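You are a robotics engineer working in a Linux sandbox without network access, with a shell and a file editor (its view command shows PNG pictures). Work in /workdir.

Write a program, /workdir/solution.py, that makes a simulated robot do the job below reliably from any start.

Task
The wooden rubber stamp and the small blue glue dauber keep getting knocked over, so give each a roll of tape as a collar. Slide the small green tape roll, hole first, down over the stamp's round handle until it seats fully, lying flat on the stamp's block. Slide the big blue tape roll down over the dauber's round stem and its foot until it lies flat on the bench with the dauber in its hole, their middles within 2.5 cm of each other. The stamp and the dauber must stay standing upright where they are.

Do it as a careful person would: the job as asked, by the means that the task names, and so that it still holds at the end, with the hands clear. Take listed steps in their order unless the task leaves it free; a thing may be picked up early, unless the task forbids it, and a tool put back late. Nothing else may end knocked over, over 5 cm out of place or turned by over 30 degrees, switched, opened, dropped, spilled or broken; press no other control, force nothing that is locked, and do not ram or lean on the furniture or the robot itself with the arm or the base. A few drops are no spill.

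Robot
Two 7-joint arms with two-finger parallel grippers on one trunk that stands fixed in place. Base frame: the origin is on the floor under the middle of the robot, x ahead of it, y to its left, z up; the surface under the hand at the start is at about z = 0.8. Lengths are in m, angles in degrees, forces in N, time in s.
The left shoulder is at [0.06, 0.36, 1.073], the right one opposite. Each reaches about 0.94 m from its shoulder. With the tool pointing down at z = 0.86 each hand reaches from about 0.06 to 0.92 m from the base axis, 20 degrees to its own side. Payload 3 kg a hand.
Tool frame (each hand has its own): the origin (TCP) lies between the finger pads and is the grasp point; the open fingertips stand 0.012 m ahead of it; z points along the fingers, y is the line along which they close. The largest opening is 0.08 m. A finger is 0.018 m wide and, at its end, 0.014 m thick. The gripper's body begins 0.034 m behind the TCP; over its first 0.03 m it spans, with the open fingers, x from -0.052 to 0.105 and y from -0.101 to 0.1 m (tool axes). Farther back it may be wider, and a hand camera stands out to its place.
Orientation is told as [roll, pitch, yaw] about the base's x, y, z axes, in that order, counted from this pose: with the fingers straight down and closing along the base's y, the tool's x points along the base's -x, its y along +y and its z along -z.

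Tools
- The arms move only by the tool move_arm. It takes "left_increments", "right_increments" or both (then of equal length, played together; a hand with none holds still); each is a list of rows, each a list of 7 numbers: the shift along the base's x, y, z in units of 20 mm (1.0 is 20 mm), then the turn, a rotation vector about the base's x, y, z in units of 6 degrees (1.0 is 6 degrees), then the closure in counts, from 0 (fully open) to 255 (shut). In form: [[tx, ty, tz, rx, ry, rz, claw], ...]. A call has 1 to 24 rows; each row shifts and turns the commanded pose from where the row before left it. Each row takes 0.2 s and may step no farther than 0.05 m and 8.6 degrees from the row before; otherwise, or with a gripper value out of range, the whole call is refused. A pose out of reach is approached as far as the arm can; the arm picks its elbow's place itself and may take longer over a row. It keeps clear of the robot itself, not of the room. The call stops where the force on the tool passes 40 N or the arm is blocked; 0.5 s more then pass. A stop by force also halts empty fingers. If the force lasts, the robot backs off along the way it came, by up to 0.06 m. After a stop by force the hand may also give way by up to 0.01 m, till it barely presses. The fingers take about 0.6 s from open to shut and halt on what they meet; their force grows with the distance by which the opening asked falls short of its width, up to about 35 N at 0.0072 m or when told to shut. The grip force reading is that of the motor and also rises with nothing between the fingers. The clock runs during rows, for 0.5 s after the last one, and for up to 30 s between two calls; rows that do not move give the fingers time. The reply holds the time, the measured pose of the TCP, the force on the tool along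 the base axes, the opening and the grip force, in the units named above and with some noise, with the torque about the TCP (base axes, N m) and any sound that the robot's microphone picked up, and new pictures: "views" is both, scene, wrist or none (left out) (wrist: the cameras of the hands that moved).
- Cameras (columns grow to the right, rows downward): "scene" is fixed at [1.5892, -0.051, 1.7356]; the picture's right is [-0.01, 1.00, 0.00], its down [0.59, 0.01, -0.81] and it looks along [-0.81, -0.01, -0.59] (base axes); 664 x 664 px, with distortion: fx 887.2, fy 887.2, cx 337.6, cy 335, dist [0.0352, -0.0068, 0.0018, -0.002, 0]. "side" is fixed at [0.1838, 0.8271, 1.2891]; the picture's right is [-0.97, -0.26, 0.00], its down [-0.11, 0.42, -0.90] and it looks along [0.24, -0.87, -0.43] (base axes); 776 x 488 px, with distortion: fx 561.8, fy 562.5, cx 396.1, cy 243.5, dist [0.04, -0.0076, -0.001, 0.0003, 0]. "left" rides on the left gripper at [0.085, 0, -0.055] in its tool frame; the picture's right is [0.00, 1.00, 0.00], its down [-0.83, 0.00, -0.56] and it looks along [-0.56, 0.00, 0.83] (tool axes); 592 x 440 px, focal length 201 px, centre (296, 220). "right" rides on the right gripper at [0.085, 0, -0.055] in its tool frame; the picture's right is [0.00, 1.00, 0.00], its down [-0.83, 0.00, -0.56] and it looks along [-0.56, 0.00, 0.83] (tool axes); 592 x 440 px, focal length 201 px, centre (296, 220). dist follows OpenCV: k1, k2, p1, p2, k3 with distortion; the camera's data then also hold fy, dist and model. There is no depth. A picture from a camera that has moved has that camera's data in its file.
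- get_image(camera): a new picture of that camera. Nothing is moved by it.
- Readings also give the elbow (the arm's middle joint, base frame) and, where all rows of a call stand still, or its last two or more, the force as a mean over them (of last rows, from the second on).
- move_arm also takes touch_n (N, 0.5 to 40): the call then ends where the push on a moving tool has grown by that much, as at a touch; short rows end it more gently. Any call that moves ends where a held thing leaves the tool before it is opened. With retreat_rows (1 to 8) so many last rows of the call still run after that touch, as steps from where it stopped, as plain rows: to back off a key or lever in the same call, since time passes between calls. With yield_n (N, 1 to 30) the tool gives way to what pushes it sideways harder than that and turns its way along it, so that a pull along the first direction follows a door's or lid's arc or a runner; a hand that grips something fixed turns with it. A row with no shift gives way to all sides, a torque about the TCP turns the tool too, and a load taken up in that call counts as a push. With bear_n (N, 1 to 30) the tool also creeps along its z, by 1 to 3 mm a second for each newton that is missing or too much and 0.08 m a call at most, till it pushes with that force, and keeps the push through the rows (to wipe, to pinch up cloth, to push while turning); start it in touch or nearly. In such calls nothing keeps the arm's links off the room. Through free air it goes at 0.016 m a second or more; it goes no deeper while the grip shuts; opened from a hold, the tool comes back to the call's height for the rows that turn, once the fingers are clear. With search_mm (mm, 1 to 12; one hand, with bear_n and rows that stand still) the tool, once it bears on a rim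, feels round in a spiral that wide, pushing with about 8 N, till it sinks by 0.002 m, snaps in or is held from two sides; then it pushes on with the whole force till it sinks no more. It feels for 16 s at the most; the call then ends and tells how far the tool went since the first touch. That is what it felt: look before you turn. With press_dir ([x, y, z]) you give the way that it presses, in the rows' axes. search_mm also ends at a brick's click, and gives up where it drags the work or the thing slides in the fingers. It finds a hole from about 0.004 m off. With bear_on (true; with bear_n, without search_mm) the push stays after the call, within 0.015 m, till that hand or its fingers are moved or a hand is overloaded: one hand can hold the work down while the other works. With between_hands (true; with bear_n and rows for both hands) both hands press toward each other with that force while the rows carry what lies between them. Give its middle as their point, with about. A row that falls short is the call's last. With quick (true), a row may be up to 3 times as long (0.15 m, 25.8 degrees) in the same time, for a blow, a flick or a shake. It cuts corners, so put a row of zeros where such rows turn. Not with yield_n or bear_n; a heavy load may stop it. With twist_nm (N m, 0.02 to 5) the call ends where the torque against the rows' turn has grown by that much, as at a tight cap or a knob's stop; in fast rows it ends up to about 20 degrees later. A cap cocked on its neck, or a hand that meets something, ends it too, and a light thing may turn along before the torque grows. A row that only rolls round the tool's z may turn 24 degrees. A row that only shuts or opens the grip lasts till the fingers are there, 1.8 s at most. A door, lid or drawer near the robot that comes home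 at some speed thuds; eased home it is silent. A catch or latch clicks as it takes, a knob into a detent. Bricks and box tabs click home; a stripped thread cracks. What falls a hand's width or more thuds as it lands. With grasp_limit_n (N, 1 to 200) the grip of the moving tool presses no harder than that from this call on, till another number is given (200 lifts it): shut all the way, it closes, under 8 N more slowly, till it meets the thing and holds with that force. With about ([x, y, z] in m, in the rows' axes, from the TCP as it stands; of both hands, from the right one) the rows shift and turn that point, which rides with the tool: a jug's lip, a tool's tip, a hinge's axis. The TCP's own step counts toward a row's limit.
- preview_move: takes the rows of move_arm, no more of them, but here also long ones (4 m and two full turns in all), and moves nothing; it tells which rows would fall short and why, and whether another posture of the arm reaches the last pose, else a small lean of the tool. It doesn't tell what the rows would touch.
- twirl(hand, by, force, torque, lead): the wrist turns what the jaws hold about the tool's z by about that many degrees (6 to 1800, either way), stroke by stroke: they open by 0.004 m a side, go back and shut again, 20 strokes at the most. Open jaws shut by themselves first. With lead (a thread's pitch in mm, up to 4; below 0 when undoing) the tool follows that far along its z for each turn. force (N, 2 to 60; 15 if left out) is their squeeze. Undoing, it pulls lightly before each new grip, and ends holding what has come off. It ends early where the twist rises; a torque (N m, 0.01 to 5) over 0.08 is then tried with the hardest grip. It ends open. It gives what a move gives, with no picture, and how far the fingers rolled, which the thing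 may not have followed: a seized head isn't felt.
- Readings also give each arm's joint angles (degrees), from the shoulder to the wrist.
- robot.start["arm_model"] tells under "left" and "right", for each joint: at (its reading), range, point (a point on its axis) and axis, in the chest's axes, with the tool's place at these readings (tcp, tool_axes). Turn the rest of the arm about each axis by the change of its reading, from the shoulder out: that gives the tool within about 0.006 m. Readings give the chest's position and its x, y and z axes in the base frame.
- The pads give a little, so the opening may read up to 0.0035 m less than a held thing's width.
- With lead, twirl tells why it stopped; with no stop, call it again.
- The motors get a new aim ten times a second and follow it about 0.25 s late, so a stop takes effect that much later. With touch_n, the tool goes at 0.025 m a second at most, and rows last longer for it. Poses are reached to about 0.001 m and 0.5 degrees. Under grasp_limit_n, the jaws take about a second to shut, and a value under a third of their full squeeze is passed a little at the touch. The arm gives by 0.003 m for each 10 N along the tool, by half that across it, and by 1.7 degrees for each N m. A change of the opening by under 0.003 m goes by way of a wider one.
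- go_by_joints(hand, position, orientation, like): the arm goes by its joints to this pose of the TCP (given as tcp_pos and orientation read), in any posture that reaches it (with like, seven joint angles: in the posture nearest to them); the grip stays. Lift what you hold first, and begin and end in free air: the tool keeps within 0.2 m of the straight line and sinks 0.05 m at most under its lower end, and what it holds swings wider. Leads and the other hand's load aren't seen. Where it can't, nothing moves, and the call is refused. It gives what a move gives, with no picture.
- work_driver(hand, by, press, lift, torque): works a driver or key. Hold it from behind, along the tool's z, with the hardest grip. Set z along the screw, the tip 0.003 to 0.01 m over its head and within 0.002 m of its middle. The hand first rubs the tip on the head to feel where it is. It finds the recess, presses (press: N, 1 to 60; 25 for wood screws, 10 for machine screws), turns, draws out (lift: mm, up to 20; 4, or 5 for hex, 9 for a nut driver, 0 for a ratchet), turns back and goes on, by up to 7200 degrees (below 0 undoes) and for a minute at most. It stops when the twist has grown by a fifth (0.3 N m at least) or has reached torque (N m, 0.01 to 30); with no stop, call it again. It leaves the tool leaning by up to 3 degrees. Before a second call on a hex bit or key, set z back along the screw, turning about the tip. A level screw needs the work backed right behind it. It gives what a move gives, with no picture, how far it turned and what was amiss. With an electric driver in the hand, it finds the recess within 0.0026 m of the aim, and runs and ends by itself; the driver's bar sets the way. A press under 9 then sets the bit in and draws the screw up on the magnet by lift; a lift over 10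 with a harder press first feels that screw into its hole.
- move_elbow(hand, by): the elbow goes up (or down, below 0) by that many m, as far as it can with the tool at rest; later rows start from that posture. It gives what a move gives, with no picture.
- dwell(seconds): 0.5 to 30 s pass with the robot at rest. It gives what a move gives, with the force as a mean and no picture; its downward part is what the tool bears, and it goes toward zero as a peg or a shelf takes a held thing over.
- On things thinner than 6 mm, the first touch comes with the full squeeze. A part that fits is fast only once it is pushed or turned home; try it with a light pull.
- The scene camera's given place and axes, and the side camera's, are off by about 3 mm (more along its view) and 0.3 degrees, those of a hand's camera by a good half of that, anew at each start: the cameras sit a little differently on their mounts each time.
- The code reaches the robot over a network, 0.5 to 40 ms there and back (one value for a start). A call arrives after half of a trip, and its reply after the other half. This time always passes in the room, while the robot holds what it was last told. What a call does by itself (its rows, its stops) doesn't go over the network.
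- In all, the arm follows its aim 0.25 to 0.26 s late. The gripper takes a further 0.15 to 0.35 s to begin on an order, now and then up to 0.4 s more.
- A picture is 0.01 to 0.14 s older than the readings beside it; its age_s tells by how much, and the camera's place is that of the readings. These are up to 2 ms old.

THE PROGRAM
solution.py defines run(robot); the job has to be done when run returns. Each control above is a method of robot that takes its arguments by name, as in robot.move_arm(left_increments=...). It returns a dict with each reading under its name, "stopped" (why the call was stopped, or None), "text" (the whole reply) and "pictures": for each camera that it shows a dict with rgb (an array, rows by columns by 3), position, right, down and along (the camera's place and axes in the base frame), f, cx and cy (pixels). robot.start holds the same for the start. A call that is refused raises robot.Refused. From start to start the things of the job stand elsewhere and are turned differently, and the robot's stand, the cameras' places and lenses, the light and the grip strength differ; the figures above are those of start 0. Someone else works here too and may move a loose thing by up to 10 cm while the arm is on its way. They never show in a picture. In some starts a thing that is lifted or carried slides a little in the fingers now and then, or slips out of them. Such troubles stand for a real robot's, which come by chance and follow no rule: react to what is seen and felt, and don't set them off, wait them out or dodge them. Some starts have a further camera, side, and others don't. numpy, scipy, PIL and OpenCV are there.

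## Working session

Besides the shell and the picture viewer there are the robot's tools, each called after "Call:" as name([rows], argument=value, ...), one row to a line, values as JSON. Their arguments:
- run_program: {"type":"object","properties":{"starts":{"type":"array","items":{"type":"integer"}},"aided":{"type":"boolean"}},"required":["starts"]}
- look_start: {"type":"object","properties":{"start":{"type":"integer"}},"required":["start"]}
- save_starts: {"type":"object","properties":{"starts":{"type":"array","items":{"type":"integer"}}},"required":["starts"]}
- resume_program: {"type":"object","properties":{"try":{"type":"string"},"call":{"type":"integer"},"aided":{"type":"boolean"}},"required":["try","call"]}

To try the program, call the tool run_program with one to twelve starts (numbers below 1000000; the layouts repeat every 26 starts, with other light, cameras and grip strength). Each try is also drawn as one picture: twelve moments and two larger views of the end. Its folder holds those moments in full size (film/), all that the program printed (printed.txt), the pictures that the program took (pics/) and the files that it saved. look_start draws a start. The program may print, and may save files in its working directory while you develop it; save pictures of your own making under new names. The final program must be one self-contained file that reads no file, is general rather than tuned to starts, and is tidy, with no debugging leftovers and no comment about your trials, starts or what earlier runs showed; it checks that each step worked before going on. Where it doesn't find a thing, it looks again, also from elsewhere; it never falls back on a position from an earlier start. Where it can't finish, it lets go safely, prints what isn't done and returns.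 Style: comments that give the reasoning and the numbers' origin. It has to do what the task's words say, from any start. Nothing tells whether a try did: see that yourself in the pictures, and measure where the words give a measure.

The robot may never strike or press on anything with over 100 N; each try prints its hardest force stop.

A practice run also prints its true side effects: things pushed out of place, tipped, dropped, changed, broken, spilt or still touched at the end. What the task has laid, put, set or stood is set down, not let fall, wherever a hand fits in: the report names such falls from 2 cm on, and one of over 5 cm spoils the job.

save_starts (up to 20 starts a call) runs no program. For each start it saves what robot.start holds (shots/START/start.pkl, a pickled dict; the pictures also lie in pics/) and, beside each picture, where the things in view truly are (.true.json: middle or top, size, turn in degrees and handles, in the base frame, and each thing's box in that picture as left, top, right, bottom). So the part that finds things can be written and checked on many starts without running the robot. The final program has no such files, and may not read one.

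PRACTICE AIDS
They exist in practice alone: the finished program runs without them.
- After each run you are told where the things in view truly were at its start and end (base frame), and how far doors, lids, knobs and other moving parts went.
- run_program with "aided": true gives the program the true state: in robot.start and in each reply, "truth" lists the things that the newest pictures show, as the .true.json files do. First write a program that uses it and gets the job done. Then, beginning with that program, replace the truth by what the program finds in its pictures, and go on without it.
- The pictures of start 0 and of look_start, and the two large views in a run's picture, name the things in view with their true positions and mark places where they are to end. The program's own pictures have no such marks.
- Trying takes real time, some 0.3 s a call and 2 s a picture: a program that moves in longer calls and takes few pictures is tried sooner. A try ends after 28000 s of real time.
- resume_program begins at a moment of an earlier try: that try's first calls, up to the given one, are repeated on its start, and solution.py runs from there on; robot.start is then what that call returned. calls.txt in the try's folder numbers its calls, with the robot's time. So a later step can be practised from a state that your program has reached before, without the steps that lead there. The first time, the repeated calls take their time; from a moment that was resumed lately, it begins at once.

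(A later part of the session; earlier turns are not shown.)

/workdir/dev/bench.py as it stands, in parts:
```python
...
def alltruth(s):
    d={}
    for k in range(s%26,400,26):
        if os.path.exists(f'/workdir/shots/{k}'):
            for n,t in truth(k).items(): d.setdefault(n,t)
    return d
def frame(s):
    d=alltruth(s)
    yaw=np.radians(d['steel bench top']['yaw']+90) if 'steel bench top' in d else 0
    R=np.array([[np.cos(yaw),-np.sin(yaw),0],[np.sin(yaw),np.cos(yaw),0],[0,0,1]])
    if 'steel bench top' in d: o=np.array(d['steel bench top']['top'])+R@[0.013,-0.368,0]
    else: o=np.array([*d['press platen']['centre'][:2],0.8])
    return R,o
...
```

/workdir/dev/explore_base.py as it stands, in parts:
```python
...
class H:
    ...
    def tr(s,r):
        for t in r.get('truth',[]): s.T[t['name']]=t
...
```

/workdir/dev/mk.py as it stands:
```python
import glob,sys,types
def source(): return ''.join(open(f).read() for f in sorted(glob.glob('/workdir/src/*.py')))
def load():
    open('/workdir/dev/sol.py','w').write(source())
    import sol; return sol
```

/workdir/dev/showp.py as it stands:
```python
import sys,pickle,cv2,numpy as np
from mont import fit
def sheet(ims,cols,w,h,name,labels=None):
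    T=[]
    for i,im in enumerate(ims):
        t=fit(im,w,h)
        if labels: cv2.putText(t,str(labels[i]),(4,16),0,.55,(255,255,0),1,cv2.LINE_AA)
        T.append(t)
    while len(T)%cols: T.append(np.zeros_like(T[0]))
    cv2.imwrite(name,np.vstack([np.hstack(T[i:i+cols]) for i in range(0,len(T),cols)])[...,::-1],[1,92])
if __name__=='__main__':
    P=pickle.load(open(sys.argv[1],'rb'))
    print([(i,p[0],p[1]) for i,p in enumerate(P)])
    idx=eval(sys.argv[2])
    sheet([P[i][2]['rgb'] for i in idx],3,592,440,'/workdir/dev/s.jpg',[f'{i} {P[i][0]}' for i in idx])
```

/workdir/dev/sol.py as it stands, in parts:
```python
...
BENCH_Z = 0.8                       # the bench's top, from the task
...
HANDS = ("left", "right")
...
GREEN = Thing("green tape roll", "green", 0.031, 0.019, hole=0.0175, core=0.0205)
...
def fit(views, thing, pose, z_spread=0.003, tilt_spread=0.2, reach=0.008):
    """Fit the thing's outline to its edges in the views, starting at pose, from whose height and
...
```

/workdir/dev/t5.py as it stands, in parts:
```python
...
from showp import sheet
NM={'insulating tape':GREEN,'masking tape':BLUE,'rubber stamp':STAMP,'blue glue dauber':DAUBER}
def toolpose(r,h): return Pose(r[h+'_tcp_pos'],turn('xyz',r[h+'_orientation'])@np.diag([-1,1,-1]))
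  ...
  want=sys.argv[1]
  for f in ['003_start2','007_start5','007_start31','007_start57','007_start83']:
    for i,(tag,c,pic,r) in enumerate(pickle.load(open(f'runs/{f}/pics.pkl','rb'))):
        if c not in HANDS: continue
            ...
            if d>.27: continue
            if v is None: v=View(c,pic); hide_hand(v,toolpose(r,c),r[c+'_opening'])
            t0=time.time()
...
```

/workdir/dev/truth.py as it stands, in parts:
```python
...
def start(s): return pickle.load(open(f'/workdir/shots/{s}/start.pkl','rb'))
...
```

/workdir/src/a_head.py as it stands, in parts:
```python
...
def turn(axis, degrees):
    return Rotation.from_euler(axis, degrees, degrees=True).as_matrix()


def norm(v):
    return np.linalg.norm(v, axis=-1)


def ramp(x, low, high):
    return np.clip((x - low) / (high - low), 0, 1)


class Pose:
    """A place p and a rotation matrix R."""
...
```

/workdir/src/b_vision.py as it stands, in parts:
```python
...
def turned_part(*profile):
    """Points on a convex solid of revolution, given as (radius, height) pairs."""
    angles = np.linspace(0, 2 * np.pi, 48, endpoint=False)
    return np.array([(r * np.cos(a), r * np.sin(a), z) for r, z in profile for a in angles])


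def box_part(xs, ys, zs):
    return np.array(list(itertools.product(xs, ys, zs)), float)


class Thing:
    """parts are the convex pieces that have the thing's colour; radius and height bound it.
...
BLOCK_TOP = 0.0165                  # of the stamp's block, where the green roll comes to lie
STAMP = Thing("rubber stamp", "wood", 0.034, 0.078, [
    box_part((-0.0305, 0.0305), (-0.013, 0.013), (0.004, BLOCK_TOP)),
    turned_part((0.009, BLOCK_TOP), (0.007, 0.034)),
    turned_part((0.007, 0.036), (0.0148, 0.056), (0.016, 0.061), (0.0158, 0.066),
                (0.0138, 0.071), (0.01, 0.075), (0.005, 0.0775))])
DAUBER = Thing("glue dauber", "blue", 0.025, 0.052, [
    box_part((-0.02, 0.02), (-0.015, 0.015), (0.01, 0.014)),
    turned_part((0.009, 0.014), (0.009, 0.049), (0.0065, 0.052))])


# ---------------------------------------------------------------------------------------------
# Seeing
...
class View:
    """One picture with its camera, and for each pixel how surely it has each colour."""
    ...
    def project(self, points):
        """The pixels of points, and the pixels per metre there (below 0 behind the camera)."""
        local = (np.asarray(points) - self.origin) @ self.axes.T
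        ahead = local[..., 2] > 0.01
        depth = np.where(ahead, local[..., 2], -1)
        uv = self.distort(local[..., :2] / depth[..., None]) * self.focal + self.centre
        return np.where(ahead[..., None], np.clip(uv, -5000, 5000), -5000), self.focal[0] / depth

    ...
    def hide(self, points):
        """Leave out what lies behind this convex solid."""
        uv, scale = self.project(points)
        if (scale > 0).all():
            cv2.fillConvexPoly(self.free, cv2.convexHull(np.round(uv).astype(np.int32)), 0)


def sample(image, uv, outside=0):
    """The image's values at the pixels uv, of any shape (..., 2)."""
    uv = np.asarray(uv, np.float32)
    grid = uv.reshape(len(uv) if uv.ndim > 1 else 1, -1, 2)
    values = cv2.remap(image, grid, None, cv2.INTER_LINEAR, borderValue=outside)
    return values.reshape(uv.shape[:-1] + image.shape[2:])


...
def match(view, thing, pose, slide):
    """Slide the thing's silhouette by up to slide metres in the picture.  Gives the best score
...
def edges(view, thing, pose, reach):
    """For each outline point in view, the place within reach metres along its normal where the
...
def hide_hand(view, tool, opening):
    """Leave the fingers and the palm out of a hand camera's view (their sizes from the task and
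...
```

View /workdir/dev/s.jpg

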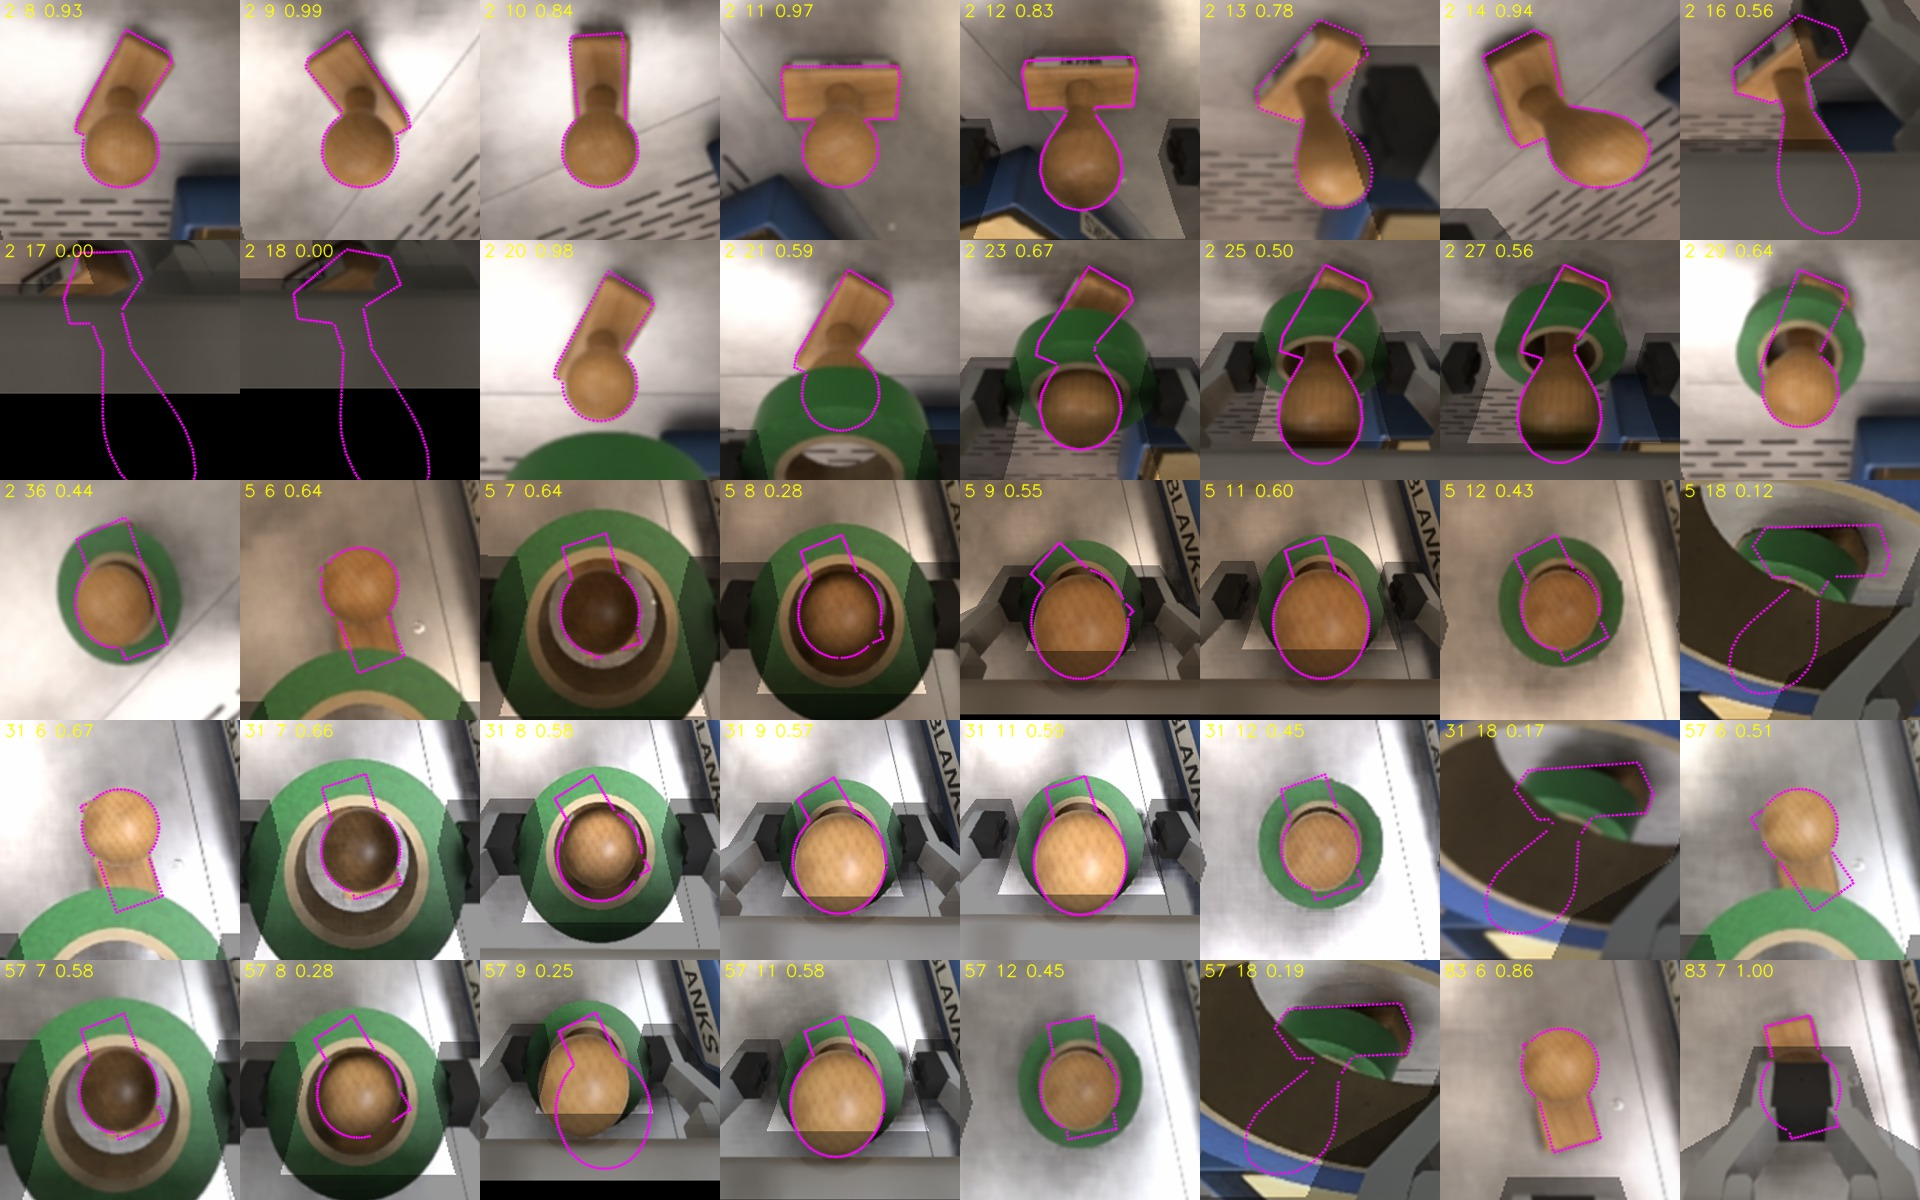

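```bash
cd /workdir; python3 dev/t5.py insul | grep -v " Bh \| Bo " ; cp dev/s.jpg dev/ma.jpg; python3 dev/t5.py mask | grep -v "Bh"; cp dev/s.jpg dev/mb.jpg;  python3 dev/t5.py daub | head -24; python3 -c "
import cv2,numpy as np
cv2.imwrite('dev/s.jpg',np.vstack([cv2.imread('dev/ma.jpg')[240:960],cv2.imread('dev/mb.jpg')[:480],cv2.imread('dev/s.jpg')[:480]]))"
```

```text
2 7 S 0.27 [ 0.4  1.2 -2.1] tilt 3 0 q 1.0 m 0.89
2 8 S 0.19 [ 0.5  0.2 -2.2] tilt 1 0 q 1.0 m 0.94
2 9 S 0.23 [-0.6 -1.  -3.7] tilt 0 0 q 1.0 m 0.92
2 10 S 0.21 [ 0.1 -0.4 -3.3] tilt 0 0 q 1.0 m 0.93
2 11 S 0.19 [ 0.3  0.6 -2.3] tilt 1 0 q 1.0 m 0.94
2 12 S 0.14 [ 0.3  0.1 -2.3] tilt 0 0 q 1.0 m 0.96
2 13 G 0.19 [ 0.1 -0.1 -2.9] tilt 2 0 q 1.0 m 0.91
2 14 G 0.2 [ 0.2 -0.7 -3.8] tilt 0 0 q 1.0 m 0.9
2 15 G 0.2 [ 0.6  0.4 -2.6] tilt 1 0 q 1.0 m 0.94
2 16 G 0.14 [ 0.5 -0.3 -2.5] tilt 0 0 q 1.0 m 0.95
2 17 G 0.12 [ 0.4 -0.8 -2.6] tilt 0 0 q 1.0 m 0.96
2 18 Gc 0.12 [ 0.7 -1.1 -3.5] tilt 0 0 q 1.0 m 0.96
2 19 Gh 0.12 [ 1.5 -0.7 -2.9] tilt 1 0 q 1.0 m 0.95
2 20 GS 0.12 [ 1.  -0.7 -2.9] tilt 1 0 q 1.0 m 0.95
2 21 GS 0.12 [ 0.4 -0.2 -2.9] tilt 1 0 q 1.0 m 0.95
2 23 GS 0.12 [ 0.8 -0.2 -3.1] tilt 1 0 q 0.71 m 0.85
2 25 GS 0.12 [ 0.7 -0.4 -2.6] tilt 1 0 q 0.72 m 0.85
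2 27 GSo 0.12 [ 1.1 -0.6 -2.6] tilt 1 0 q 0.79 m 0.86
2 29 GSo 0.18 [ 1.  -0.5 -3.5] tilt 1 0 q 0.75 m 0.76
2 36 P 0.22 [ 0.3 -0.1 -3.4] tilt 0 0 q 0.93 m 0.87
5 0 G 0.25 [ 0.  -0.8  5.8] tilt 1 0 q 1.0 m 0.93
5 1 G 0.17 [ 0.6 -0.7  6. ] tilt 0 0 q 1.0 m 0.95
5 2 G 0.12 [ 0.3 -0.1  5.9] tilt 0 0 q 1.0 m 0.95
5 3 Gc 0.12 [ 0.7 -0.4  4.8] tilt 0 0 q 1.0 m 0.97
5 5 Gh 0.12 [0.2 0.3 4.9] tilt 0 0 q 1.0 m 0.96
5 6 GS 0.12 [ 0.3 -0.5  5. ] tilt 0 0 q 1.0 m 0.96
5 7 GS 0.12 [-0.  -0.2  4.7] tilt 0 0 q 1.0 m 0.96
5 8 GS 0.12 [ 0.3 -0.5  5.6] tilt 0 0 q 1.0 m 0.96
5 9 GS 0.12 [ 0.2 -0.6  4.7] tilt 1 0 q 0.6 m 0.58
5 11 Go 0.12 [ 0.  -0.4  5.7] tilt 0 0 q 0.7 m 0.69
5 12 Go 0.2 [ 0.1 -0.6  5.3] tilt 0 0 q 0.92 m 0.89
31 0 G 0.25 [-0.6 -1.   0.8] tilt 0 0 q 1.0 m 0.93
31 1 G 0.17 [-0.7 -0.8  1.7] tilt 0 0 q 1.0 m 0.95
31 2 G 0.12 [-0.9 -0.5  1.6] tilt 1 0 q 1.0 m 0.95
31 3 Gc 0.12 [-0.2 -0.5  0.2] tilt 0 0 q 1.0 m 0.96
31 5 Gh 0.12 [-0.8 -1.   0.4] tilt 0 0 q 1.0 m 0.95
31 6 GS 0.12 [-1.  -0.4  0.4] tilt 0 0 q 1.0 m 0.95
31 7 GS 0.12 [-0.8 -0.3  0.2] tilt 0 0 q 1.0 m 0.95
31 8 GS 0.12 [-0.8  0.2  1. ] tilt 0 0 q 1.0 m 0.95
31 9 GS 0.12 [-1.  -0.2  0.3] tilt 0 0 q 0.67 m 0.62
31 11 Go 0.12 [-0.8 -0.1  1.2] tilt 0 0 q 0.73 m 0.7
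31 12 Go 0.2 [-0.9 -0.3  0.8] tilt 0 0 q 0.95 m 0.9
57 0 G 0.25 [-3.2 -2.1  2.5] tilt 1 0 q 1.0 m 0.92
57 1 G 0.17 [-3.  -2.1  2.8] tilt 0 0 q 1.0 m 0.95
57 2 G 0.12 [-2.6 -2.   2.9] tilt 0 0 q 1.0 m 0.95
57 3 Gc 0.12 [-2.6 -2.   1.6] tilt 1 0 q 1.0 m 0.96
57 5 Gh 0.12 [-2.4 -2.3  2.6] tilt 1 0 q 1.0 m 0.95
57 6 GS 0.12 [-3.4  0.7  1.9] tilt 0 0 q 1.0 m 0.95
57 7 GS 0.12 [-3.9  0.4  2.4] tilt 0 0 q 1.0 m 0.95
57 8 GS 0.12 [-3.2  0.5  1.9] tilt 0 0 q 1.0 m 0.94
57 9 GS 0.12 [-3.1 -0.5  3.3] tilt 2 0 q 0.7 m 0.67
57 11 Go 0.12 [-3.2  0.3  2.7] tilt 1 0 q 0.71 m 0.69
57 12 Go 0.2 [-3.4  0.4  2. ] tilt 0 0 q 0.93 m 0.89
83 0 G 0.25 [-0.9  0.7  2.1] tilt 1 0 q 1.0 m 0.92
83 1 G 0.17 [-3.   9.2  0.8] tilt 1 0 q 1.0 m 0.93
83 2 G 0.14 [-0.8  1.5 -0.1] tilt 4 3 q 1.0 m 0.96
83 3 Gc 0.14 [2.5 3.5 0. ] tilt 0 2 q 0.0 m 0.0
83 5 Gh 0.22 [2.4 2.5 0. ] tilt 0 0 q 0.0 m 0.0
2 0 B 0.22 [-0.5 -1.1  0.6] tilt 1 0 q 1.0 m 0.96
2 1 B 0.17 [-2.9 -5.7  0.3] tilt 0 0 q 1.0 m 0.98
2 2 B 0.22 [ 0.1 -1.1  0.8] tilt 0 0 q 1.0 m 0.97
2 4 D 0.27 [3.9 2.8 0. ] tilt 0 0 q 0.0 m 0.0
2 5 D 0.25 [-2.1 -3.8  0. ] tilt 0 0 q 0.0 m 0.0
2 6 D 0.2 [-1.9  0.1  0. ] tilt 0 0 q 0.0 m 0.0
5 13 B 0.22 [ 0.2 -1.9  1. ] tilt 0 0 q 1.0 m 0.96
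5 14 B 0.16 [ 0.1 -1.3  1.3] tilt 0 0 q 1.0 m 0.97
5 15 B 0.12 [ 0.3 -1.6  1.7] tilt 0 0 q 1.0 m 0.98
5 16 Bc 0.12 [ 0.4 -1.   0.6] tilt 0 0 q 1.0 m 0.98
5 21 Bo 0.12 [ 0.3 -1.   1.5] tilt 0 0 q 0.94 m 0.93
5 22 Bo 0.2 [ 0.2 -1.1  1. ] tilt 0 0 q 1.0 m 0.96
31 13 B 0.23 [ 0.9 -1.3 -1.8] tilt 0 0 q 1.0 m 0.93
31 14 B 0.16 [ 0.9 -0.8 -1.2] tilt 0 0 q 1.0 m 0.96
31 15 B 0.12 [ 0.9 -0.9 -1.1] tilt 0 0 q 1.0 m 0.97
31 16 Bc 0.12 [ 0.7 -1.2 -2.4] tilt 0 0 q 1.0 m 0.98
31 21 Bo 0.12 [ 1.1 -0.6 -1.1] tilt 0 0 q 0.95 m 0.92
31 22 Bo 0.2 [ 0.6 -0.7 -2.3] tilt 0 0 q 1.0 m 0.94
57 13 B 0.23 [-1.1  1.   1.1] tilt 1 0 q 1.0 m 0.96
57 14 B 0.16 [-2.   0.8  1.5] tilt 0 0 q 1.0 m 0.97
57 15 B 0.13 [-2.1  0.9  1.7] tilt 0 0 q 1.0 m 0.98
57 16 Bc 0.12 [-2.2  0.7  0.6] tilt 0 0 q 1.0 m 0.98
57 21 Bo 0.12 [-2.   1.3  1.7] tilt 0 0 q 0.97 m 0.95
57 22 Bo 0.2 [-1.5  1.4  1.2] tilt 0 0 q 1.0 m 0.96
83 10 B 0.23 [-3.6 -0.6 -0.5] tilt 0 0 q 1.0 m 0.96
83 11 B 0.16 [-3.9 -0.8 -0.1] tilt 0 0 q 1.0 m 0.97
83 12 B 0.13 [-4.  -0.9  0.1] tilt 0 0 q 1.0 m 0.98
83 13 Bc 0.12 [-3.5 -0.6 -0.9] tilt 0 0 q 1.0 m 0.98
83 18 Bo 0.12 [-3.5 -1.1 -0.1] tilt 0 0 q 0.93 m 0.91
83 19 Bo 0.2 [-3.7 -0.9 -0.3] tilt 0 0 q 1.0 m 0.96
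2 2 B 0.22 [ 0.4 -2.6 -0.9] tilt 0 0 q 0.97 m 0.0
2 3 D 0.22 [ 0.6 -1.4 -2. ] tilt 0 0 q 0.97 m 0.85
2 4 D 0.15 [ 0.3 -1.3 -0.7] tilt 0 0 q 0.98 m 0.88
2 5 D 0.12 [ 0.9 -1.3 -1.4] tilt 0 0 q 0.9 m 0.75
2 6 D 0.15 [-0.4 -1.6 -0.8] tilt 0 0 q 0.98 m 0.82
2 9 S 0.25 [-1.9  0.1  0. ] tilt 0 0 q 0.0 m 0.0
5 7 GS 0.26 [-2.1 -0.2  1.7] tilt 0 0 q 0.99 m 0.87
5 8 GS 0.24 [-4.5  0.7  0.1] tilt 0 0 q 1.0 m 0.9
5 9 GS 0.22 [-5.1  0.9  0.1] tilt 0 0 q 1.0 m 0.91
5 11 Go 0.22 [-5.2  0.9  0.1] tilt 0 0 q 1.0 m 0.91
5 18 Bh 0.16 [-0.  -2.1  0.7] tilt 0 0 q 0.98 m 0.83
5 19 Bh 0.17 [-6.1  3.4  0.4] tilt 0 0 q 0.14 m 0.25
5 20 Bh 0.12 [ 2.4 -2.9 -1.5] tilt 0 0 q 0.95 m 0.77
5 21 Bo 0.12 [ 2.4 -2.8 -1.4] tilt 0 0 q 0.96 m 0.8
5 22 Bo 0.2 [ 1.3 -1.5 -1.8] tilt 0 0 q 0.99 m 0.87
31 7 GS 0.26 [-1.3  0.3 -0.3] tilt 0 0 q 1.0 m 0.89
31 8 GS 0.24 [-1.6  0.5 -0.4] tilt 0 0 q 1.0 m 0.89
31 9 GS 0.22 [-4.7  1.2 -3.2] tilt 0 0 q 1.0 m 0.93
31 11 Go 0.22 [-4.5  1.2 -3.2] tilt 0 0 q 1.0 m 0.93
31 18 Bh 0.16 [ 0.5 -1.9 -3.4] tilt 0 0 q 0.94 m 0.84
31 19 Bh 0.17 [-7.3  5.1 -0.5] tilt 0 0 q 0.17 m 0.29
31 20 Bh 0.12 [ 4.5 -3.4 -4.8] tilt 0 0 q 0.94 m 0.74
31 21 Bo 0.13 [ 4.2 -3.5 -4.6] tilt 0 0 q 0.95 m 0.77
31 22 Bo 0.2 [ 1.  -0.7 -2.8] tilt 0 0 q 0.95 m 0.75
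```

View /workdir/dev/s.jpg

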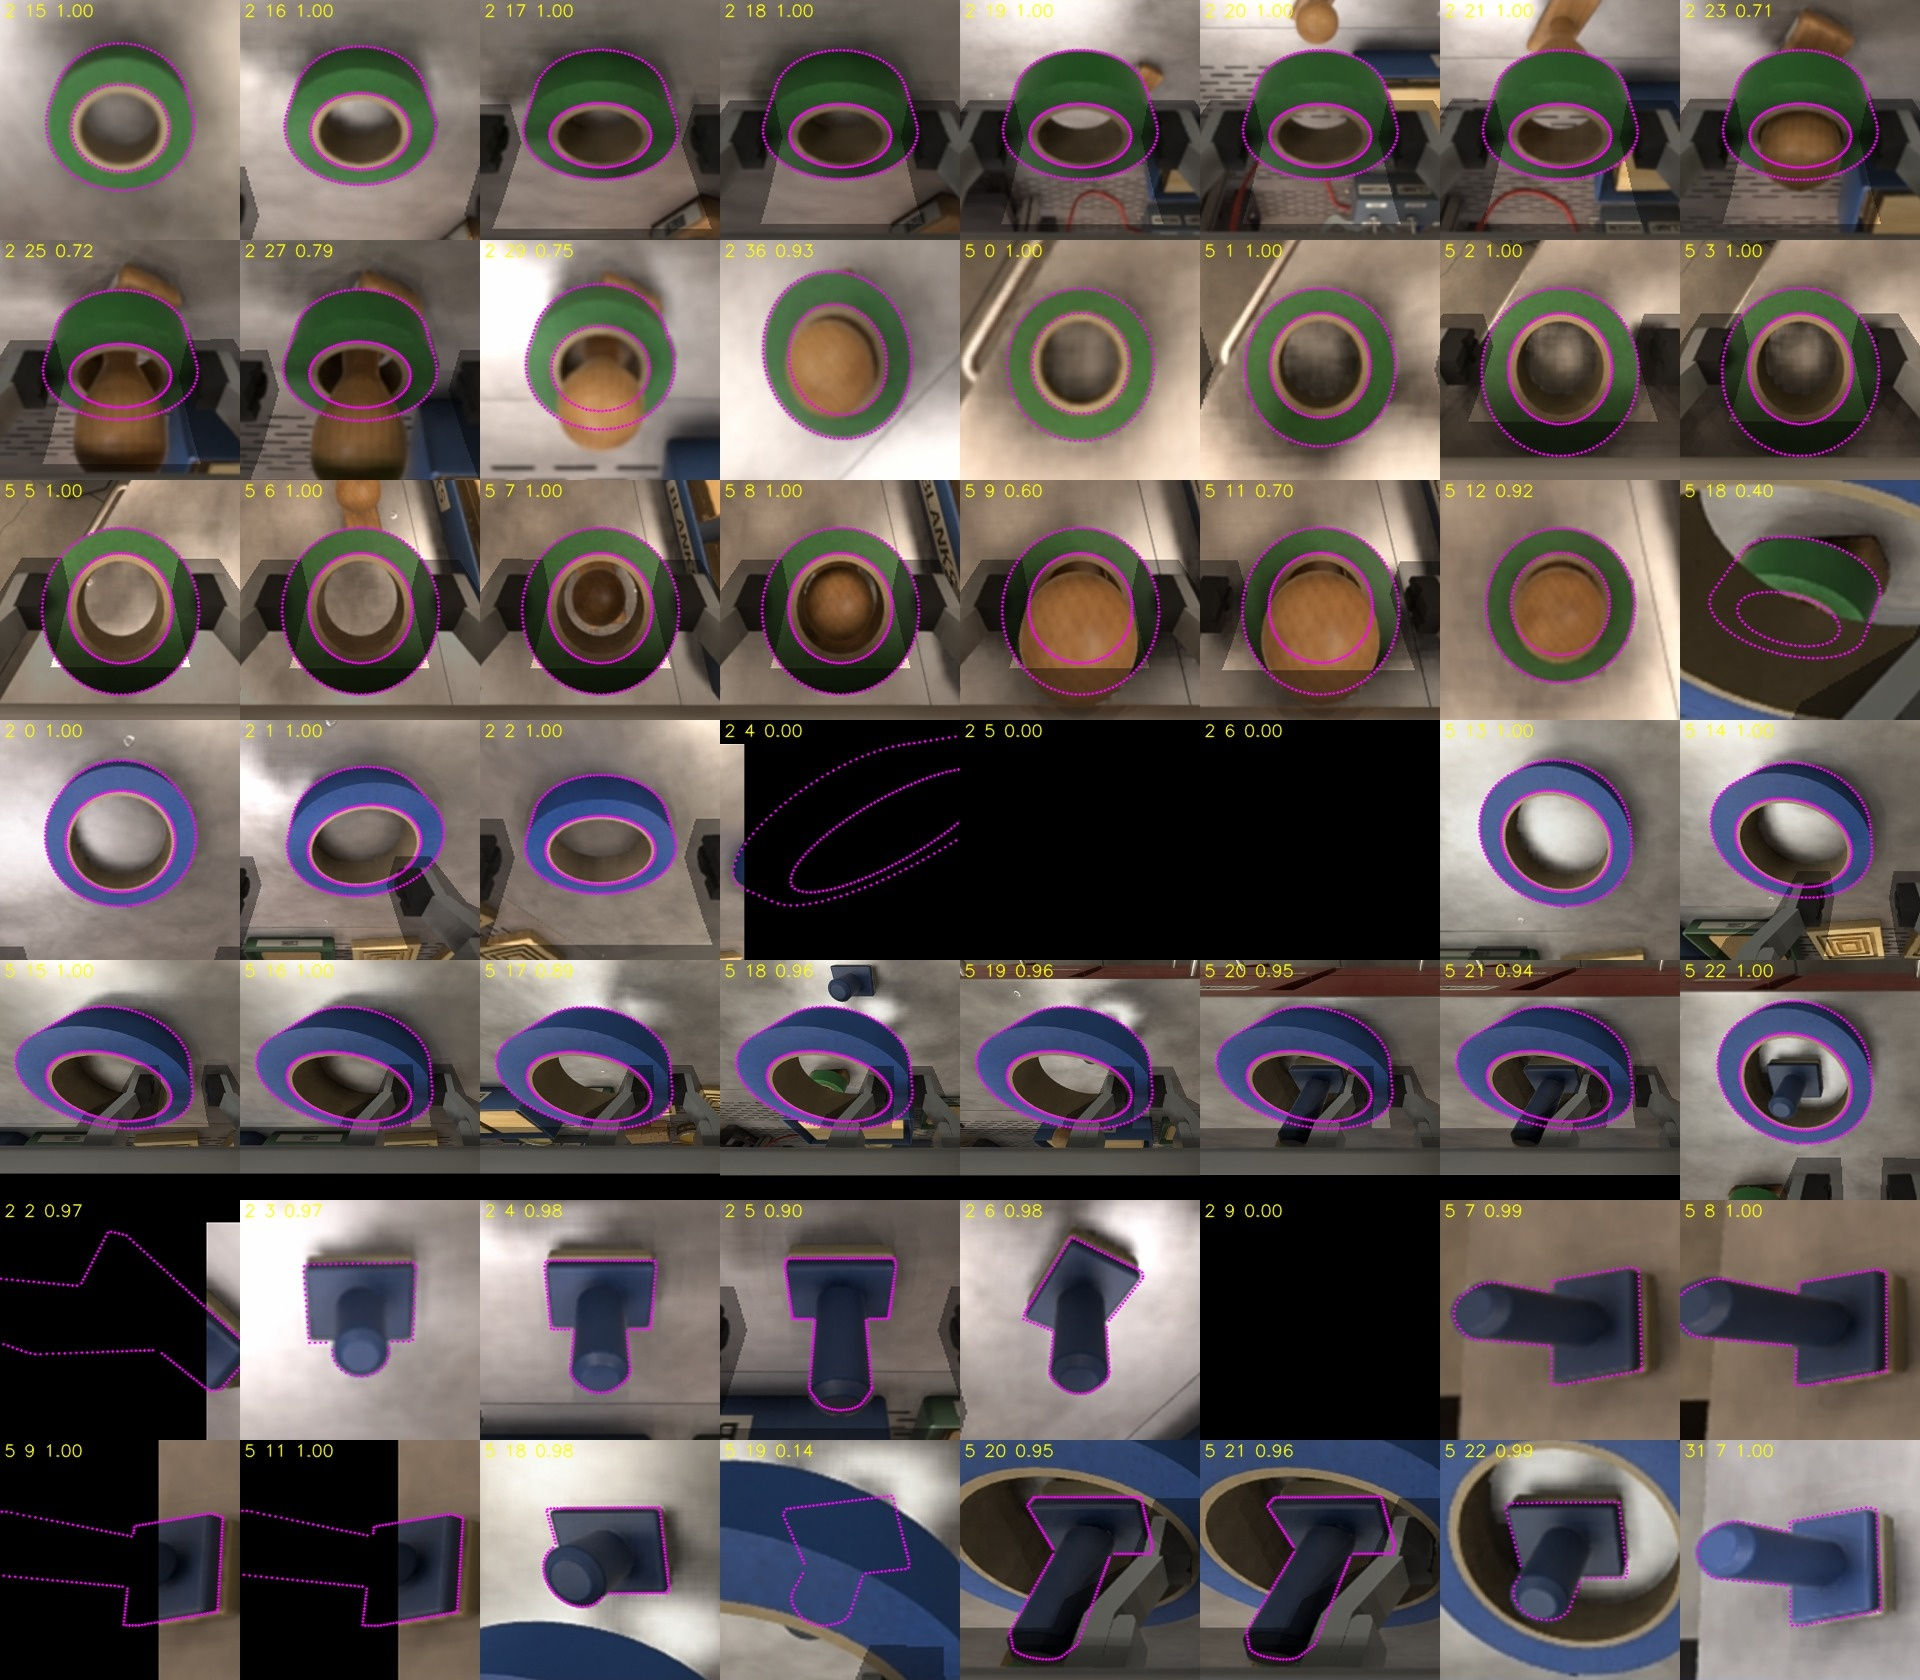

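```bash
cd /workdir; cat > dev/t6.py <<'E'
from t5 import *
import collections
acc=collections.defaultdict(list)
for f in ['003_start2','007_start5','007_start31','007_start57','007_start83']:
    P=[p for p in pickle.load(open(f'runs/{f}/pics.pkl','rb'))]
    off=collections.defaultdict(list); V={}
    for i,(tag,c,pic,r) in enumerate(P):
        if c not in HANDS: continue
        v=V[i]=View(c,pic); hide_hand(v,toolpose(r,c),r[c+'_opening'])
        for t in r['truth']:
            th=NM.get(t['name'])
            if th and th.hole and tag in 'GBSD':
                true=Pose(np.array(t['centre'])-th.middle); p,q=fit([v],th,true,.01,1)
                if q>.97 and norm(true.p-v.origin)<.23 and norm((p.p-true.p)[:2])<.005: off[c].append((p.p-true.p)@toolpose(r,c).R)
    off={c:np.median(o,0) for c,o in off.items()}; print(f,{c:(o*1e3).round(1) for c,o in off.items()})
    for i,v in V.items():
        tag,c,pic,r=P[i]; v.origin-=toolpose(r,c).R@off[c]
        for t in r['truth']:
            if t['name']=='insulating tape' and tag=='GS': v.hide(Pose(np.array(t['centre'])-GREEN.middle)(GREEN.parts[0]*1.05))
        for t in r['truth']:
            th=NM.get(t['name'])
            if th and not th.hole:
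                true=Pose(np.array(t['centre'])-th.middle,turn('z',t['yaw']))
                if norm(true.p-v.origin)>.24: continue
                p,q=fit([v],th,true,.0001)
                if q<.8 or match(v,th,p,0)[2]<.7: continue
                p2,_=fit([v],th,true,.01)
                print('  ',i,tag,th.name,((p.p-true.p)*1e3).round(1),((p2.p-true.p)*1e3).round(1),round(q,2))
                pts,found,n,st=edges(v,th,p,.002); uv,sc=v.project(p(pts)); miss=((found-uv)*n).sum(1)/sc
                for x,m,s in zip(pts,miss,st):
                    if s<.5: continue
                    if x[2]<.017:
                        ext=th.parts[0].max(0); k=('end' if abs(abs(x[0])-ext[0])<1e-4 else 'side' if abs(abs(x[1])-ext[1])<1e-4 else 'corner')+('top' if x[2]>ext[2]-.002 else 'bot')
                    else: k='z%02d'%(round(x[2]*250)*4)
                    acc[th.name,k].append(m)
for k in sorted(acc): print(k,len(acc[k]),round(np.median(acc[k])*1e3,2))
E
python3 dev/t6.py
```

```text
003_start2 {'left': array([ 0.8, -0.9, -0.8]), 'right': array([-0.5, -0.3,  2.6])}
   3 D glue dauber [ 0.1 -0.6 -0. ] [ 1.7 -0.6 -3.4] 0.97
   4 D glue dauber [-0.  -0.4 -0. ] [ 1.  -0.4 -1.5] 0.99
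   5 D glue dauber [-0.3 -0.4 -0. ] [ 1.8 -0.4 -2.3] 0.88
   6 D glue dauber [ 0.1 -0.8 -0. ] [ 0.7 -1.9 -1.6] 0.97
   8 S rubber stamp [-1.7 -0.8 -0. ] [ 2.3 -0.3 -4.6] 0.85
   9 S rubber stamp [-0.6  1.7 -0. ] [-0.   0.  -2.5] 0.97
   10 S rubber stamp [-1.4  0.4 -0. ] [ 2.6 -1.8 -5.8] 0.85
   11 S rubber stamp [-0.   0.2 -0. ] [ 2.4  3.8 -5.8] 0.84
   14 G rubber stamp [-1.1  0.5 -0. ] [ 2.1  0.2 -2.8] 0.97
   20 GS rubber stamp [-1.3 -0.6 -0. ] [ 1.9 -0.1 -5.2] 0.94
007_start5 {'right': array([ 3.8,  0.2, -4.6]), 'left': array([-0.2, -1.6, -1.3])}
   6 GS rubber stamp [-0.1 -1.2 -0. ] [ 0.3  1.4 -6.4] 0.89
   8 GS glue dauber [ 0.9 -0.3 -0. ] [-4.3  1.2 -5.5] 0.96
   18 Bh glue dauber [-0.3 -0.3 -0. ] [-0.2 -0.5 -0.6] 0.96
   22 Bo glue dauber [-0.5  1.1 -0. ] [ 1.8 -0.5 -4.4] 0.98
007_start31 {'right': array([ 0.9, -1. , -1.3]), 'left': array([-0.9, -0.9,  1.1])}
   6 GS rubber stamp [ 0.  -1.1 -0. ] [ 0.6  1.2 -6.3] 0.98
   18 Bh glue dauber [-0.6  0.1 -0. ] [-0.3 -1.1 -2.7] 0.92
   21 Bo glue dauber [-0.4  0.7 -0. ] [ 3.6 -2.7 -3.6] 0.91
   22 Bo glue dauber [-1.1  0.7 -0. ] [ 0.7 -0.3 -2.8] 0.84
007_start57 {'right': array([ 1.6, -3.5, -2.3]), 'left': array([ 2. ,  0.8, -1.5])}
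   6 GS rubber stamp [-0.3 -0.5 -0. ] [-0.   1.5 -5.2] 0.9
   18 Bh glue dauber [-0.   0.3 -0. ] [ 0.2 -0.2 -1.3] 0.96
   22 Bo glue dauber [-0.4  0.8 -0. ] [ 1.3 -0.3 -3.1] 0.97
007_start83 {'right': array([ 5. ,  0.2, -1.8]), 'left': array([ 3.9, -0.8,  0.1])}
   15 Bh glue dauber [-0.3  0.2 -0. ] [-0.1 -0.3 -1.3] 0.97
   17 Bh glue dauber [-0.8  1.  -0. ] [ 2.7 -1.7 -3.2] 0.94
   18 Bo glue dauber [-0.8  1.2 -0. ] [ 2.3 -1.4 -2.9] 0.94
   19 Bo glue dauber [-0.4  1.7 -0. ] [ 1.5  0.3 -3.4] 0.98
('glue dauber', 'endbot') 239 -0.35
('glue dauber', 'endtop') 274 -0.63
('glue dauber', 'sidebot') 462 -0.1
('glue dauber', 'sidetop') 167 -0.68
('glue dauber', 'z24') 14 -1.05
('glue dauber', 'z28') 33 -0.28
('glue dauber', 'z32') 33 -0.21
('glue dauber', 'z36') 43 -0.26
('glue dauber', 'z40') 36 -0.3
('glue dauber', 'z44') 43 -0.29
('glue dauber', 'z48') 275 -0.12
('glue dauber', 'z52') 44 -0.3
('rubber stamp', 'endbot') 104 -0.37
('rubber stamp', 'endtop') 52 -0.19
('rubber stamp', 'sidebot') 144 0.03
('rubber stamp', 'sidetop') 160 1.39
('rubber stamp', 'z40') 2 -0.51
('rubber stamp', 'z44') 2 -0.44
('rubber stamp', 'z48') 5 -0.44
('rubber stamp', 'z52') 5 -0.44
('rubber stamp', 'z56') 23 -0.35
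('rubber stamp', 'z60') 93 -0.64
('rubber stamp', 'z64') 172 -0.46
('rubber stamp', 'z68') 23 -0.45
('rubber stamp', 'z72') 118 -0.55
('rubber stamp', 'z76') 17 -0.93
```

```bash
cd /workdir; python3 - <<'E'
s=open('src/b_vision.py').read()
a=s.index('STAMP = Thing'); b=s.index('# -----',a)
s=s[:a]+'''STAMP = Thing("rubber stamp", "wood", 0.034, 0.078, [
    box_part((-0.03, 0.03), (-0.0142, 0.0142), (0.005, BLOCK_TOP)),
    turned_part((0.009, BLOCK_TOP), (0.0068, 0.034)),
    turned_part((0.0066, 0.036), (0.0144, 0.056), (0.0154, 0.061), (0.0153, 0.066),
                (0.0133, 0.0708), (0.0095, 0.0745), (0.0045, 0.0768))])
DAUBER = Thing("glue dauber", "blue", 0.025, 0.052, [
    box_part((-0.0195, 0.0195), (-0.0145, 0.0145), (0.009, 0.0135)),
    turned_part((0.0088, 0.0135), (0.0088, 0.049), (0.0063, 0.052))])


'''+s[b:]
open('src/b_vision.py','w').write(s)
E
python3 dev/t6.py | grep -v "^(" | awk 'NR%2==0'
cat > src/c_bench.py <<'E'
# ---------------------------------------------------------------------------------------------
# The bench.  Its equipment is bolted down, so one plan of it, triangulated from pictures, serves
# once the bench has been found.  The plan has its origin on the bench's top under the press, x
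# towards the back wall and y along the bench, away from the press.
# ---------------------------------------------------------------------------------------------

BENCH_TOP = ((-0.441, 0.415), (-0.237, 0.973), (-0.8, 0.0))
FIXED_BOXES = [
    ((0.40, 0.50), (-0.30, 0.98), (0, 1.0)),            # back wall
    ((0.063, 0.094), (0.051, 0.081), (0, 0.178)),       # the press: rear post,
    ((-0.099, -0.069), (-0.081, -0.051), (0, 0.178)),   # front post,
    ((-0.036, 0.13), (-0.18, 0.042), (0, 0.062)),       # table
    ((0.152, 0.285), (-0.14, 0.10), (0, 0.09)),         # bins
    ((-0.155, -0.095), (-0.03, -0.005), (0, 0.045)),    # the clamp: block,
    ((-0.16, -0.10), (-0.01, 0.025), (0, 0.006)),       # plate,
    ((-0.15, -0.10), (-0.22, -0.08), (0, 0.05)),        # cylinder
    ((-0.10, 0.42), (-0.40, -0.19), (-0.8, 0.13)),      # feeder
    ((-0.20, 0.42), (-1.2, -0.29), (-0.8, 1.0)),        # the machine beside the bench, with its lamp
    ((0.10, 0.195), (0.275, 0.58), (0, 0.05)),          # valve box
    ((0.15, 0.185), (0.295, 0.56), (0, 0.112)),         # its levers
    ((0.24, 0.40), (0.19, 0.97), (0, 0.08))]            # odds and ends along the wall
FIXED_RODS = [                                          # (from, to, radius)
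    ((0, 0, 0.17), (0, 0, 0.30), 0.014),                # the press: cylinder,
    ((0.078, 0.066, 0.168), (-0.084, -0.066, 0.168), 0.016),    # crossbar,
    ((0, 0, 0.14), (0, 0, 0.145), 0.036),               # platen
    ((-0.113, 0.017, 0), (-0.113, 0.017, 0.13), 0.01),  # air nozzle
    ((-0.113, 0.017, 0.13), (-0.10, -0.08, 0.14), 0.012),       # and its hose
    ((-0.10, -0.08, 0.14), (-0.12, -0.19, 0.06), 0.02)]
RED_HOSE = np.array([
    (-0.006, 0.02, 0.275), (-0.02, 0.05, 0.274), (-0.024, 0.1, 0.262), (-0.024, 0.132, 0.234),
    (-0.024, 0.144, 0.185), (-0.022, 0.138, 0.12), (-0.012, 0.14, 0.066), (0.008, 0.16, 0.026),
    (0.032, 0.18, 0.01), (0.068, 0.212, 0.003), (0.1, 0.228, 0.003), (0.184, 0.248, 0.003),
    (0.212, 0.26, 0.003), (0.224, 0.288, 0.003), (0.226, 0.41, 0.006)])
# The row of trays is loose and is found by itself.  Each entry is a middle, counted from that of
# the blue parts box, a size, and the colour seen from above; later entries lie in earlier ones.
TRAYS = [
    ((0, 0), (0.135, 0.25, 0.045), "blue"),
    ((0, -0.057), (0.095, 0.095, 0.04), "wood"), ((0, 0.057), (0.095, 0.095, 0.04), "wood"),
    ((-0.005, 0.21), (0.125, 0.125, 0.018), "green"), ((-0.005, 0.21), (0.08, 0.08, 0.013), "wood"),
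    ((-0.015, 0.35), (0.1, 0.1, 0.012), "wood"), ((-0.02, 0.485), (0.1, 0.1, 0.012), "wood"),
    ((0.123, 0.035), (0.085, 0.085, 0.03), None), ((0.12, 0.335), (0.07, 0.11, 0.03), "wood"),
    ((0.13, 0.475), (0.1, 0.1, 0.03), None)]
TRAYS_AT = np.array([-0.08, 0.355, 0.0])    # about where that row stands in the plan


def find_trays(views):
    """The pose of the row of trays, from a top view of the colours in centimetre cells."""
    cells = np.stack(np.meshgrid(np.arange(-0.4, 1.9, 0.01), np.arange(-1.4, 1.4, 0.01),
                                 BENCH_Z + 0.025, indexing="ij"), -1)[:, :, 0]
    pixels = [view.project(cells)[0] for view in views]
    seen = sum(sample(view.free, uv) for view, uv in zip(views, pixels)) + 0.5
    colours = ("blue", "green", "wood")
    tops = [sum(sample(view.colour[c] * view.free, uv) for view, uv in zip(views, pixels)) / seen
            for c in colours]
    half = 58
    window = np.stack(np.meshgrid(*[np.arange(-half, half + 1) * 0.01] * 2, indexing="ij"), -1)

    def best_at(yaw):
        local = window @ turn("z", yaw)[:2, :2]
        drawn = np.full(local.shape[:2], -1)
        for middle, size, colour in TRAYS:
            if colour:
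                drawn[(abs(local - middle) < np.array(size[:2]) / 2).all(-1)] = colours.index(colour)
        near = cv2.dilate(np.uint8(drawn >= 0), np.ones((7, 7))) > 0
        score = 0
        for index, top in enumerate(tops):
            inside, around = drawn == index, near & (drawn != index)
            stencil = np.float32(inside / inside.sum() - around / around.sum())
            score = score + cv2.matchTemplate(top, stencil, cv2.TM_CCORR) / len(tops)
        i, j = np.unravel_index(score.argmax(), score.shape)
        return score[i, j], yaw, *cells[i + half, j + half, :2]

    rough = max(best_at(yaw) for yaw in range(-90, 91, 6))[1]
    score, yaw, x, y = max(best_at(rough + change) for change in range(-4, 5))
    return Pose([x, y, BENCH_Z], turn("z", yaw)), score


def find_plan(views, trays):
    """The pose of the bench's plan: near where the trays put it, the one that lays the red hose
    on the thin red lines in the pictures."""
    hose = np.vstack([np.linspace(a, b, 4, endpoint=False) for a, b in zip(RED_HOSE, RED_HOSE[1:])])
    gaps = []
    for view in views:
        thin = cv2.morphologyEx(view.colour["red"], cv2.MORPH_TOPHAT, np.ones((15, 15)))
        gaps.append(cv2.distanceTransform(np.uint8(thin < 0.3), cv2.DIST_L2, 3))
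    plan = trays * Pose(-TRAYS_AT)
    for step, counts, limit in ((0.008, (5, 10, 3), 0.015), (0.002, (4, 4, 4), 0.008)):
        trials = [plan * Pose([i * step, j * step, 0], turn("z", k * step * 150))
                  for i, j, k in itertools.product(*[range(-n, n + 1) for n in counts])]
        points, score = np.array([trial(hose) for trial in trials]), 0
        for view, gap in zip(views, gaps):
            uv, scale = view.project(points)
            score = score + ramp(sample(gap, uv, 1e6) / abs(scale), limit, 0).mean(axis=1)
        plan = trials[int(np.argmax(score))]
    return plan, score.max()


E
cat > dev/t7.py <<'E'
from t5 import *
from bench import start,frame,alltruth
def sviews(s,skip=()):
    st=start(s); V=[]
    for c,p in st['pictures'].items():
        if c in skip: continue
        v=View(c,p); V.append(v)
        if c in HANDS: hide_hand(v,toolpose(st,c),.08)
    return V
if __name__=='__main__':
  E=[]
  for s in range(78):
    V=sviews(s,['side'] if s%2 else []); t0=time.time(); tr,sc=find_trays(V); t1=time.time(); pl,hs=find_plan(V,tr)
    R,o=frame(s); b=np.array(alltruth(s)['blue parts box']['centre'])
    ang=lambda A:Rotation.from_matrix(A@R.T).as_rotvec(degrees=True)[2]
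    e=np.r_[s,sc*100,(tr.p-b)[:2]*1e3,ang(tr.R),hs*100,(pl.p-o)[:2]*1e3,ang(pl.R),t1-t0,time.time()-t1]; E.append(e)
  np.set_printoptions(suppress=True,linewidth=150,precision=1); E=np.array(E)
  print(np.percentile(E,[0,5,50,95,100],axis=0)); print(E[(abs(E[:,6:8]).max(1)>6)|(abs(E[:,8])>1.6)])
E
python3 dev/t7.py
```

```text
   3 D glue dauber [ 0.1 -0.6 -0. ] [ 0.2 -0.6 -0.1] 0.97
   5 D glue dauber [ 0.1 -0.4 -0. ] [ 0.8 -0.4 -0.8] 0.89
   8 S rubber stamp [-0.8 -0.2 -0. ] [ 0.1 -0.3 -1.3] 0.99
   10 S rubber stamp [-1.1  0.4 -0. ] [ 0.  -0.4 -1.8] 1.0
   14 G rubber stamp [-1.1  0.5 -0. ] [-0.8  0.4 -0.2] 0.95
007_start5 {'right': array([ 3.8,  0.2, -4.6]), 'left': array([-0.2, -1.6, -1.3])}
   8 GS glue dauber [ 0.6 -0.4 -0. ] [-1.8  0.4 -2.4] 0.98
   22 Bo glue dauber [-0.3  0.7 -0. ] [ 0.4  0.1 -1.4] 1.0
   6 GS rubber stamp [ 0.3 -0.7 -0. ] [ 0.3 -0.2 -1.2] 1.0
   21 Bo glue dauber [ 0.2 -0.2 -0. ] [ 2.1 -1.8 -1.7] 0.94
007_start57 {'right': array([ 1.6, -3.5, -2.3]), 'left': array([ 2. ,  0.8, -1.5])}
   18 Bh glue dauber [-0.1  0.3  0. ] [-0.3  0.6  0.9] 0.99
007_start83 {'right': array([ 5. ,  0.2, -1.8]), 'left': array([ 3.9, -0.8,  0.1])}
   8 Go rubber stamp [ 0.3 -0.4 -0. ] [ 0.  -0.9 -3.5] 0.99
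   15 Bh glue dauber [-0.3  0.2  0. ] [-0.5  0.7  1.2] 0.98
   18 Bo glue dauber [-0.3  0.5 -0. ] [ 1.1 -0.6 -1.3] 0.96Traceback (most recent call last):
  File "/workdir/dev/t7.py", line 14, in <module>
    R,o=frame(s); b=np.array(alltruth(s)['blue parts box']['centre'])
                             ~~~~~~~~~~~^^^^^^^^^^^^^^^^^^
KeyError: 'blue parts box'
```

```bash
cd /workdir; sed -i "s/alltruth(s)\['blue parts box'\]\['centre'\]/alltruth(s).get('blue parts box',{'centre':tr.p})['centre']/" dev/t7.py; python3 dev/t7.py
```

```text
[[  0.   31.8 -10.  -11.   -3.   72.5 -10.5  -5.2  -2.7   0.2   0.1]
 [  3.9  35.9 -10.   -9.    0.  108.5  -7.1  -4.1  -1.8   0.2   0.1]
 [ 38.5  41.3   0.   -1.5   0.  179.2  -0.8  -0.1  -0.6   0.2   0.1]
 [ 73.1  45.9   6.    5.    3.  267.7   5.8   2.8   0.7   0.2   0.1]
 [ 77.   47.9  10.   15.    4.  281.8   9.1   4.    2.3   0.2   0.1]]
[[  2.   38.4 -10.    1.    0.  128.1  -7.2  -0.2  -1.5   0.2   0.1]
 [  4.   39.8   0.   -6.    2.  177.   -4.1   2.5  -1.9   0.2   0.1]
 [ 10.   38.9   0.   -9.    2.  158.7   4.5  -5.2   2.3   0.2   0.1]
 [ 16.   36.4   6.   -4.    2.  115.8   6.6   1.    1.4   0.2   0.1]
 [ 18.   39.6 -10.    2.    0.  257.   -7.    2.1  -1.8   0.2   0.1]
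 [ 19.   39.5   0.    1.    3.  118.1  -7.3  -0.6  -0.9   0.2   0.1]
 [ 25.   46.2 -10.   -2.    0.  179.5  -7.    0.   -1.2   0.2   0.1]
 [ 39.   42.8  10.    5.    3.  154.    9.1  -4.6   0.6   0.2   0.1]
 [ 40.   38.2   0.   -5.    3.  130.6   5.8  -2.    1.8   0.2   0.1]
 [ 41.   42.    0.   -1.    3.  171.3  -7.2  -0.5  -1.5   0.2   0.1]
 [ 42.   46.3  -4.   -4.    0.  176.  -10.5  -4.6  -2.7   0.2   0.1]
 [ 52.   33.2   4.    5.   -2.  217.2   6.5  -0.6   0.4   0.2   0.1]
 [ 59.   42.5 -10.   -1.    0.  193.9  -7.    2.1  -2.1   0.2   0.1]
 [ 60.   46.6   0.   -1.    1.  166.3  -0.5   3.2  -1.7   0.2   0.1]
 [ 77.   43.5 -10.   -2.    0.  164.7  -7.   -0.3  -2.4   0.2   0.1]]
```

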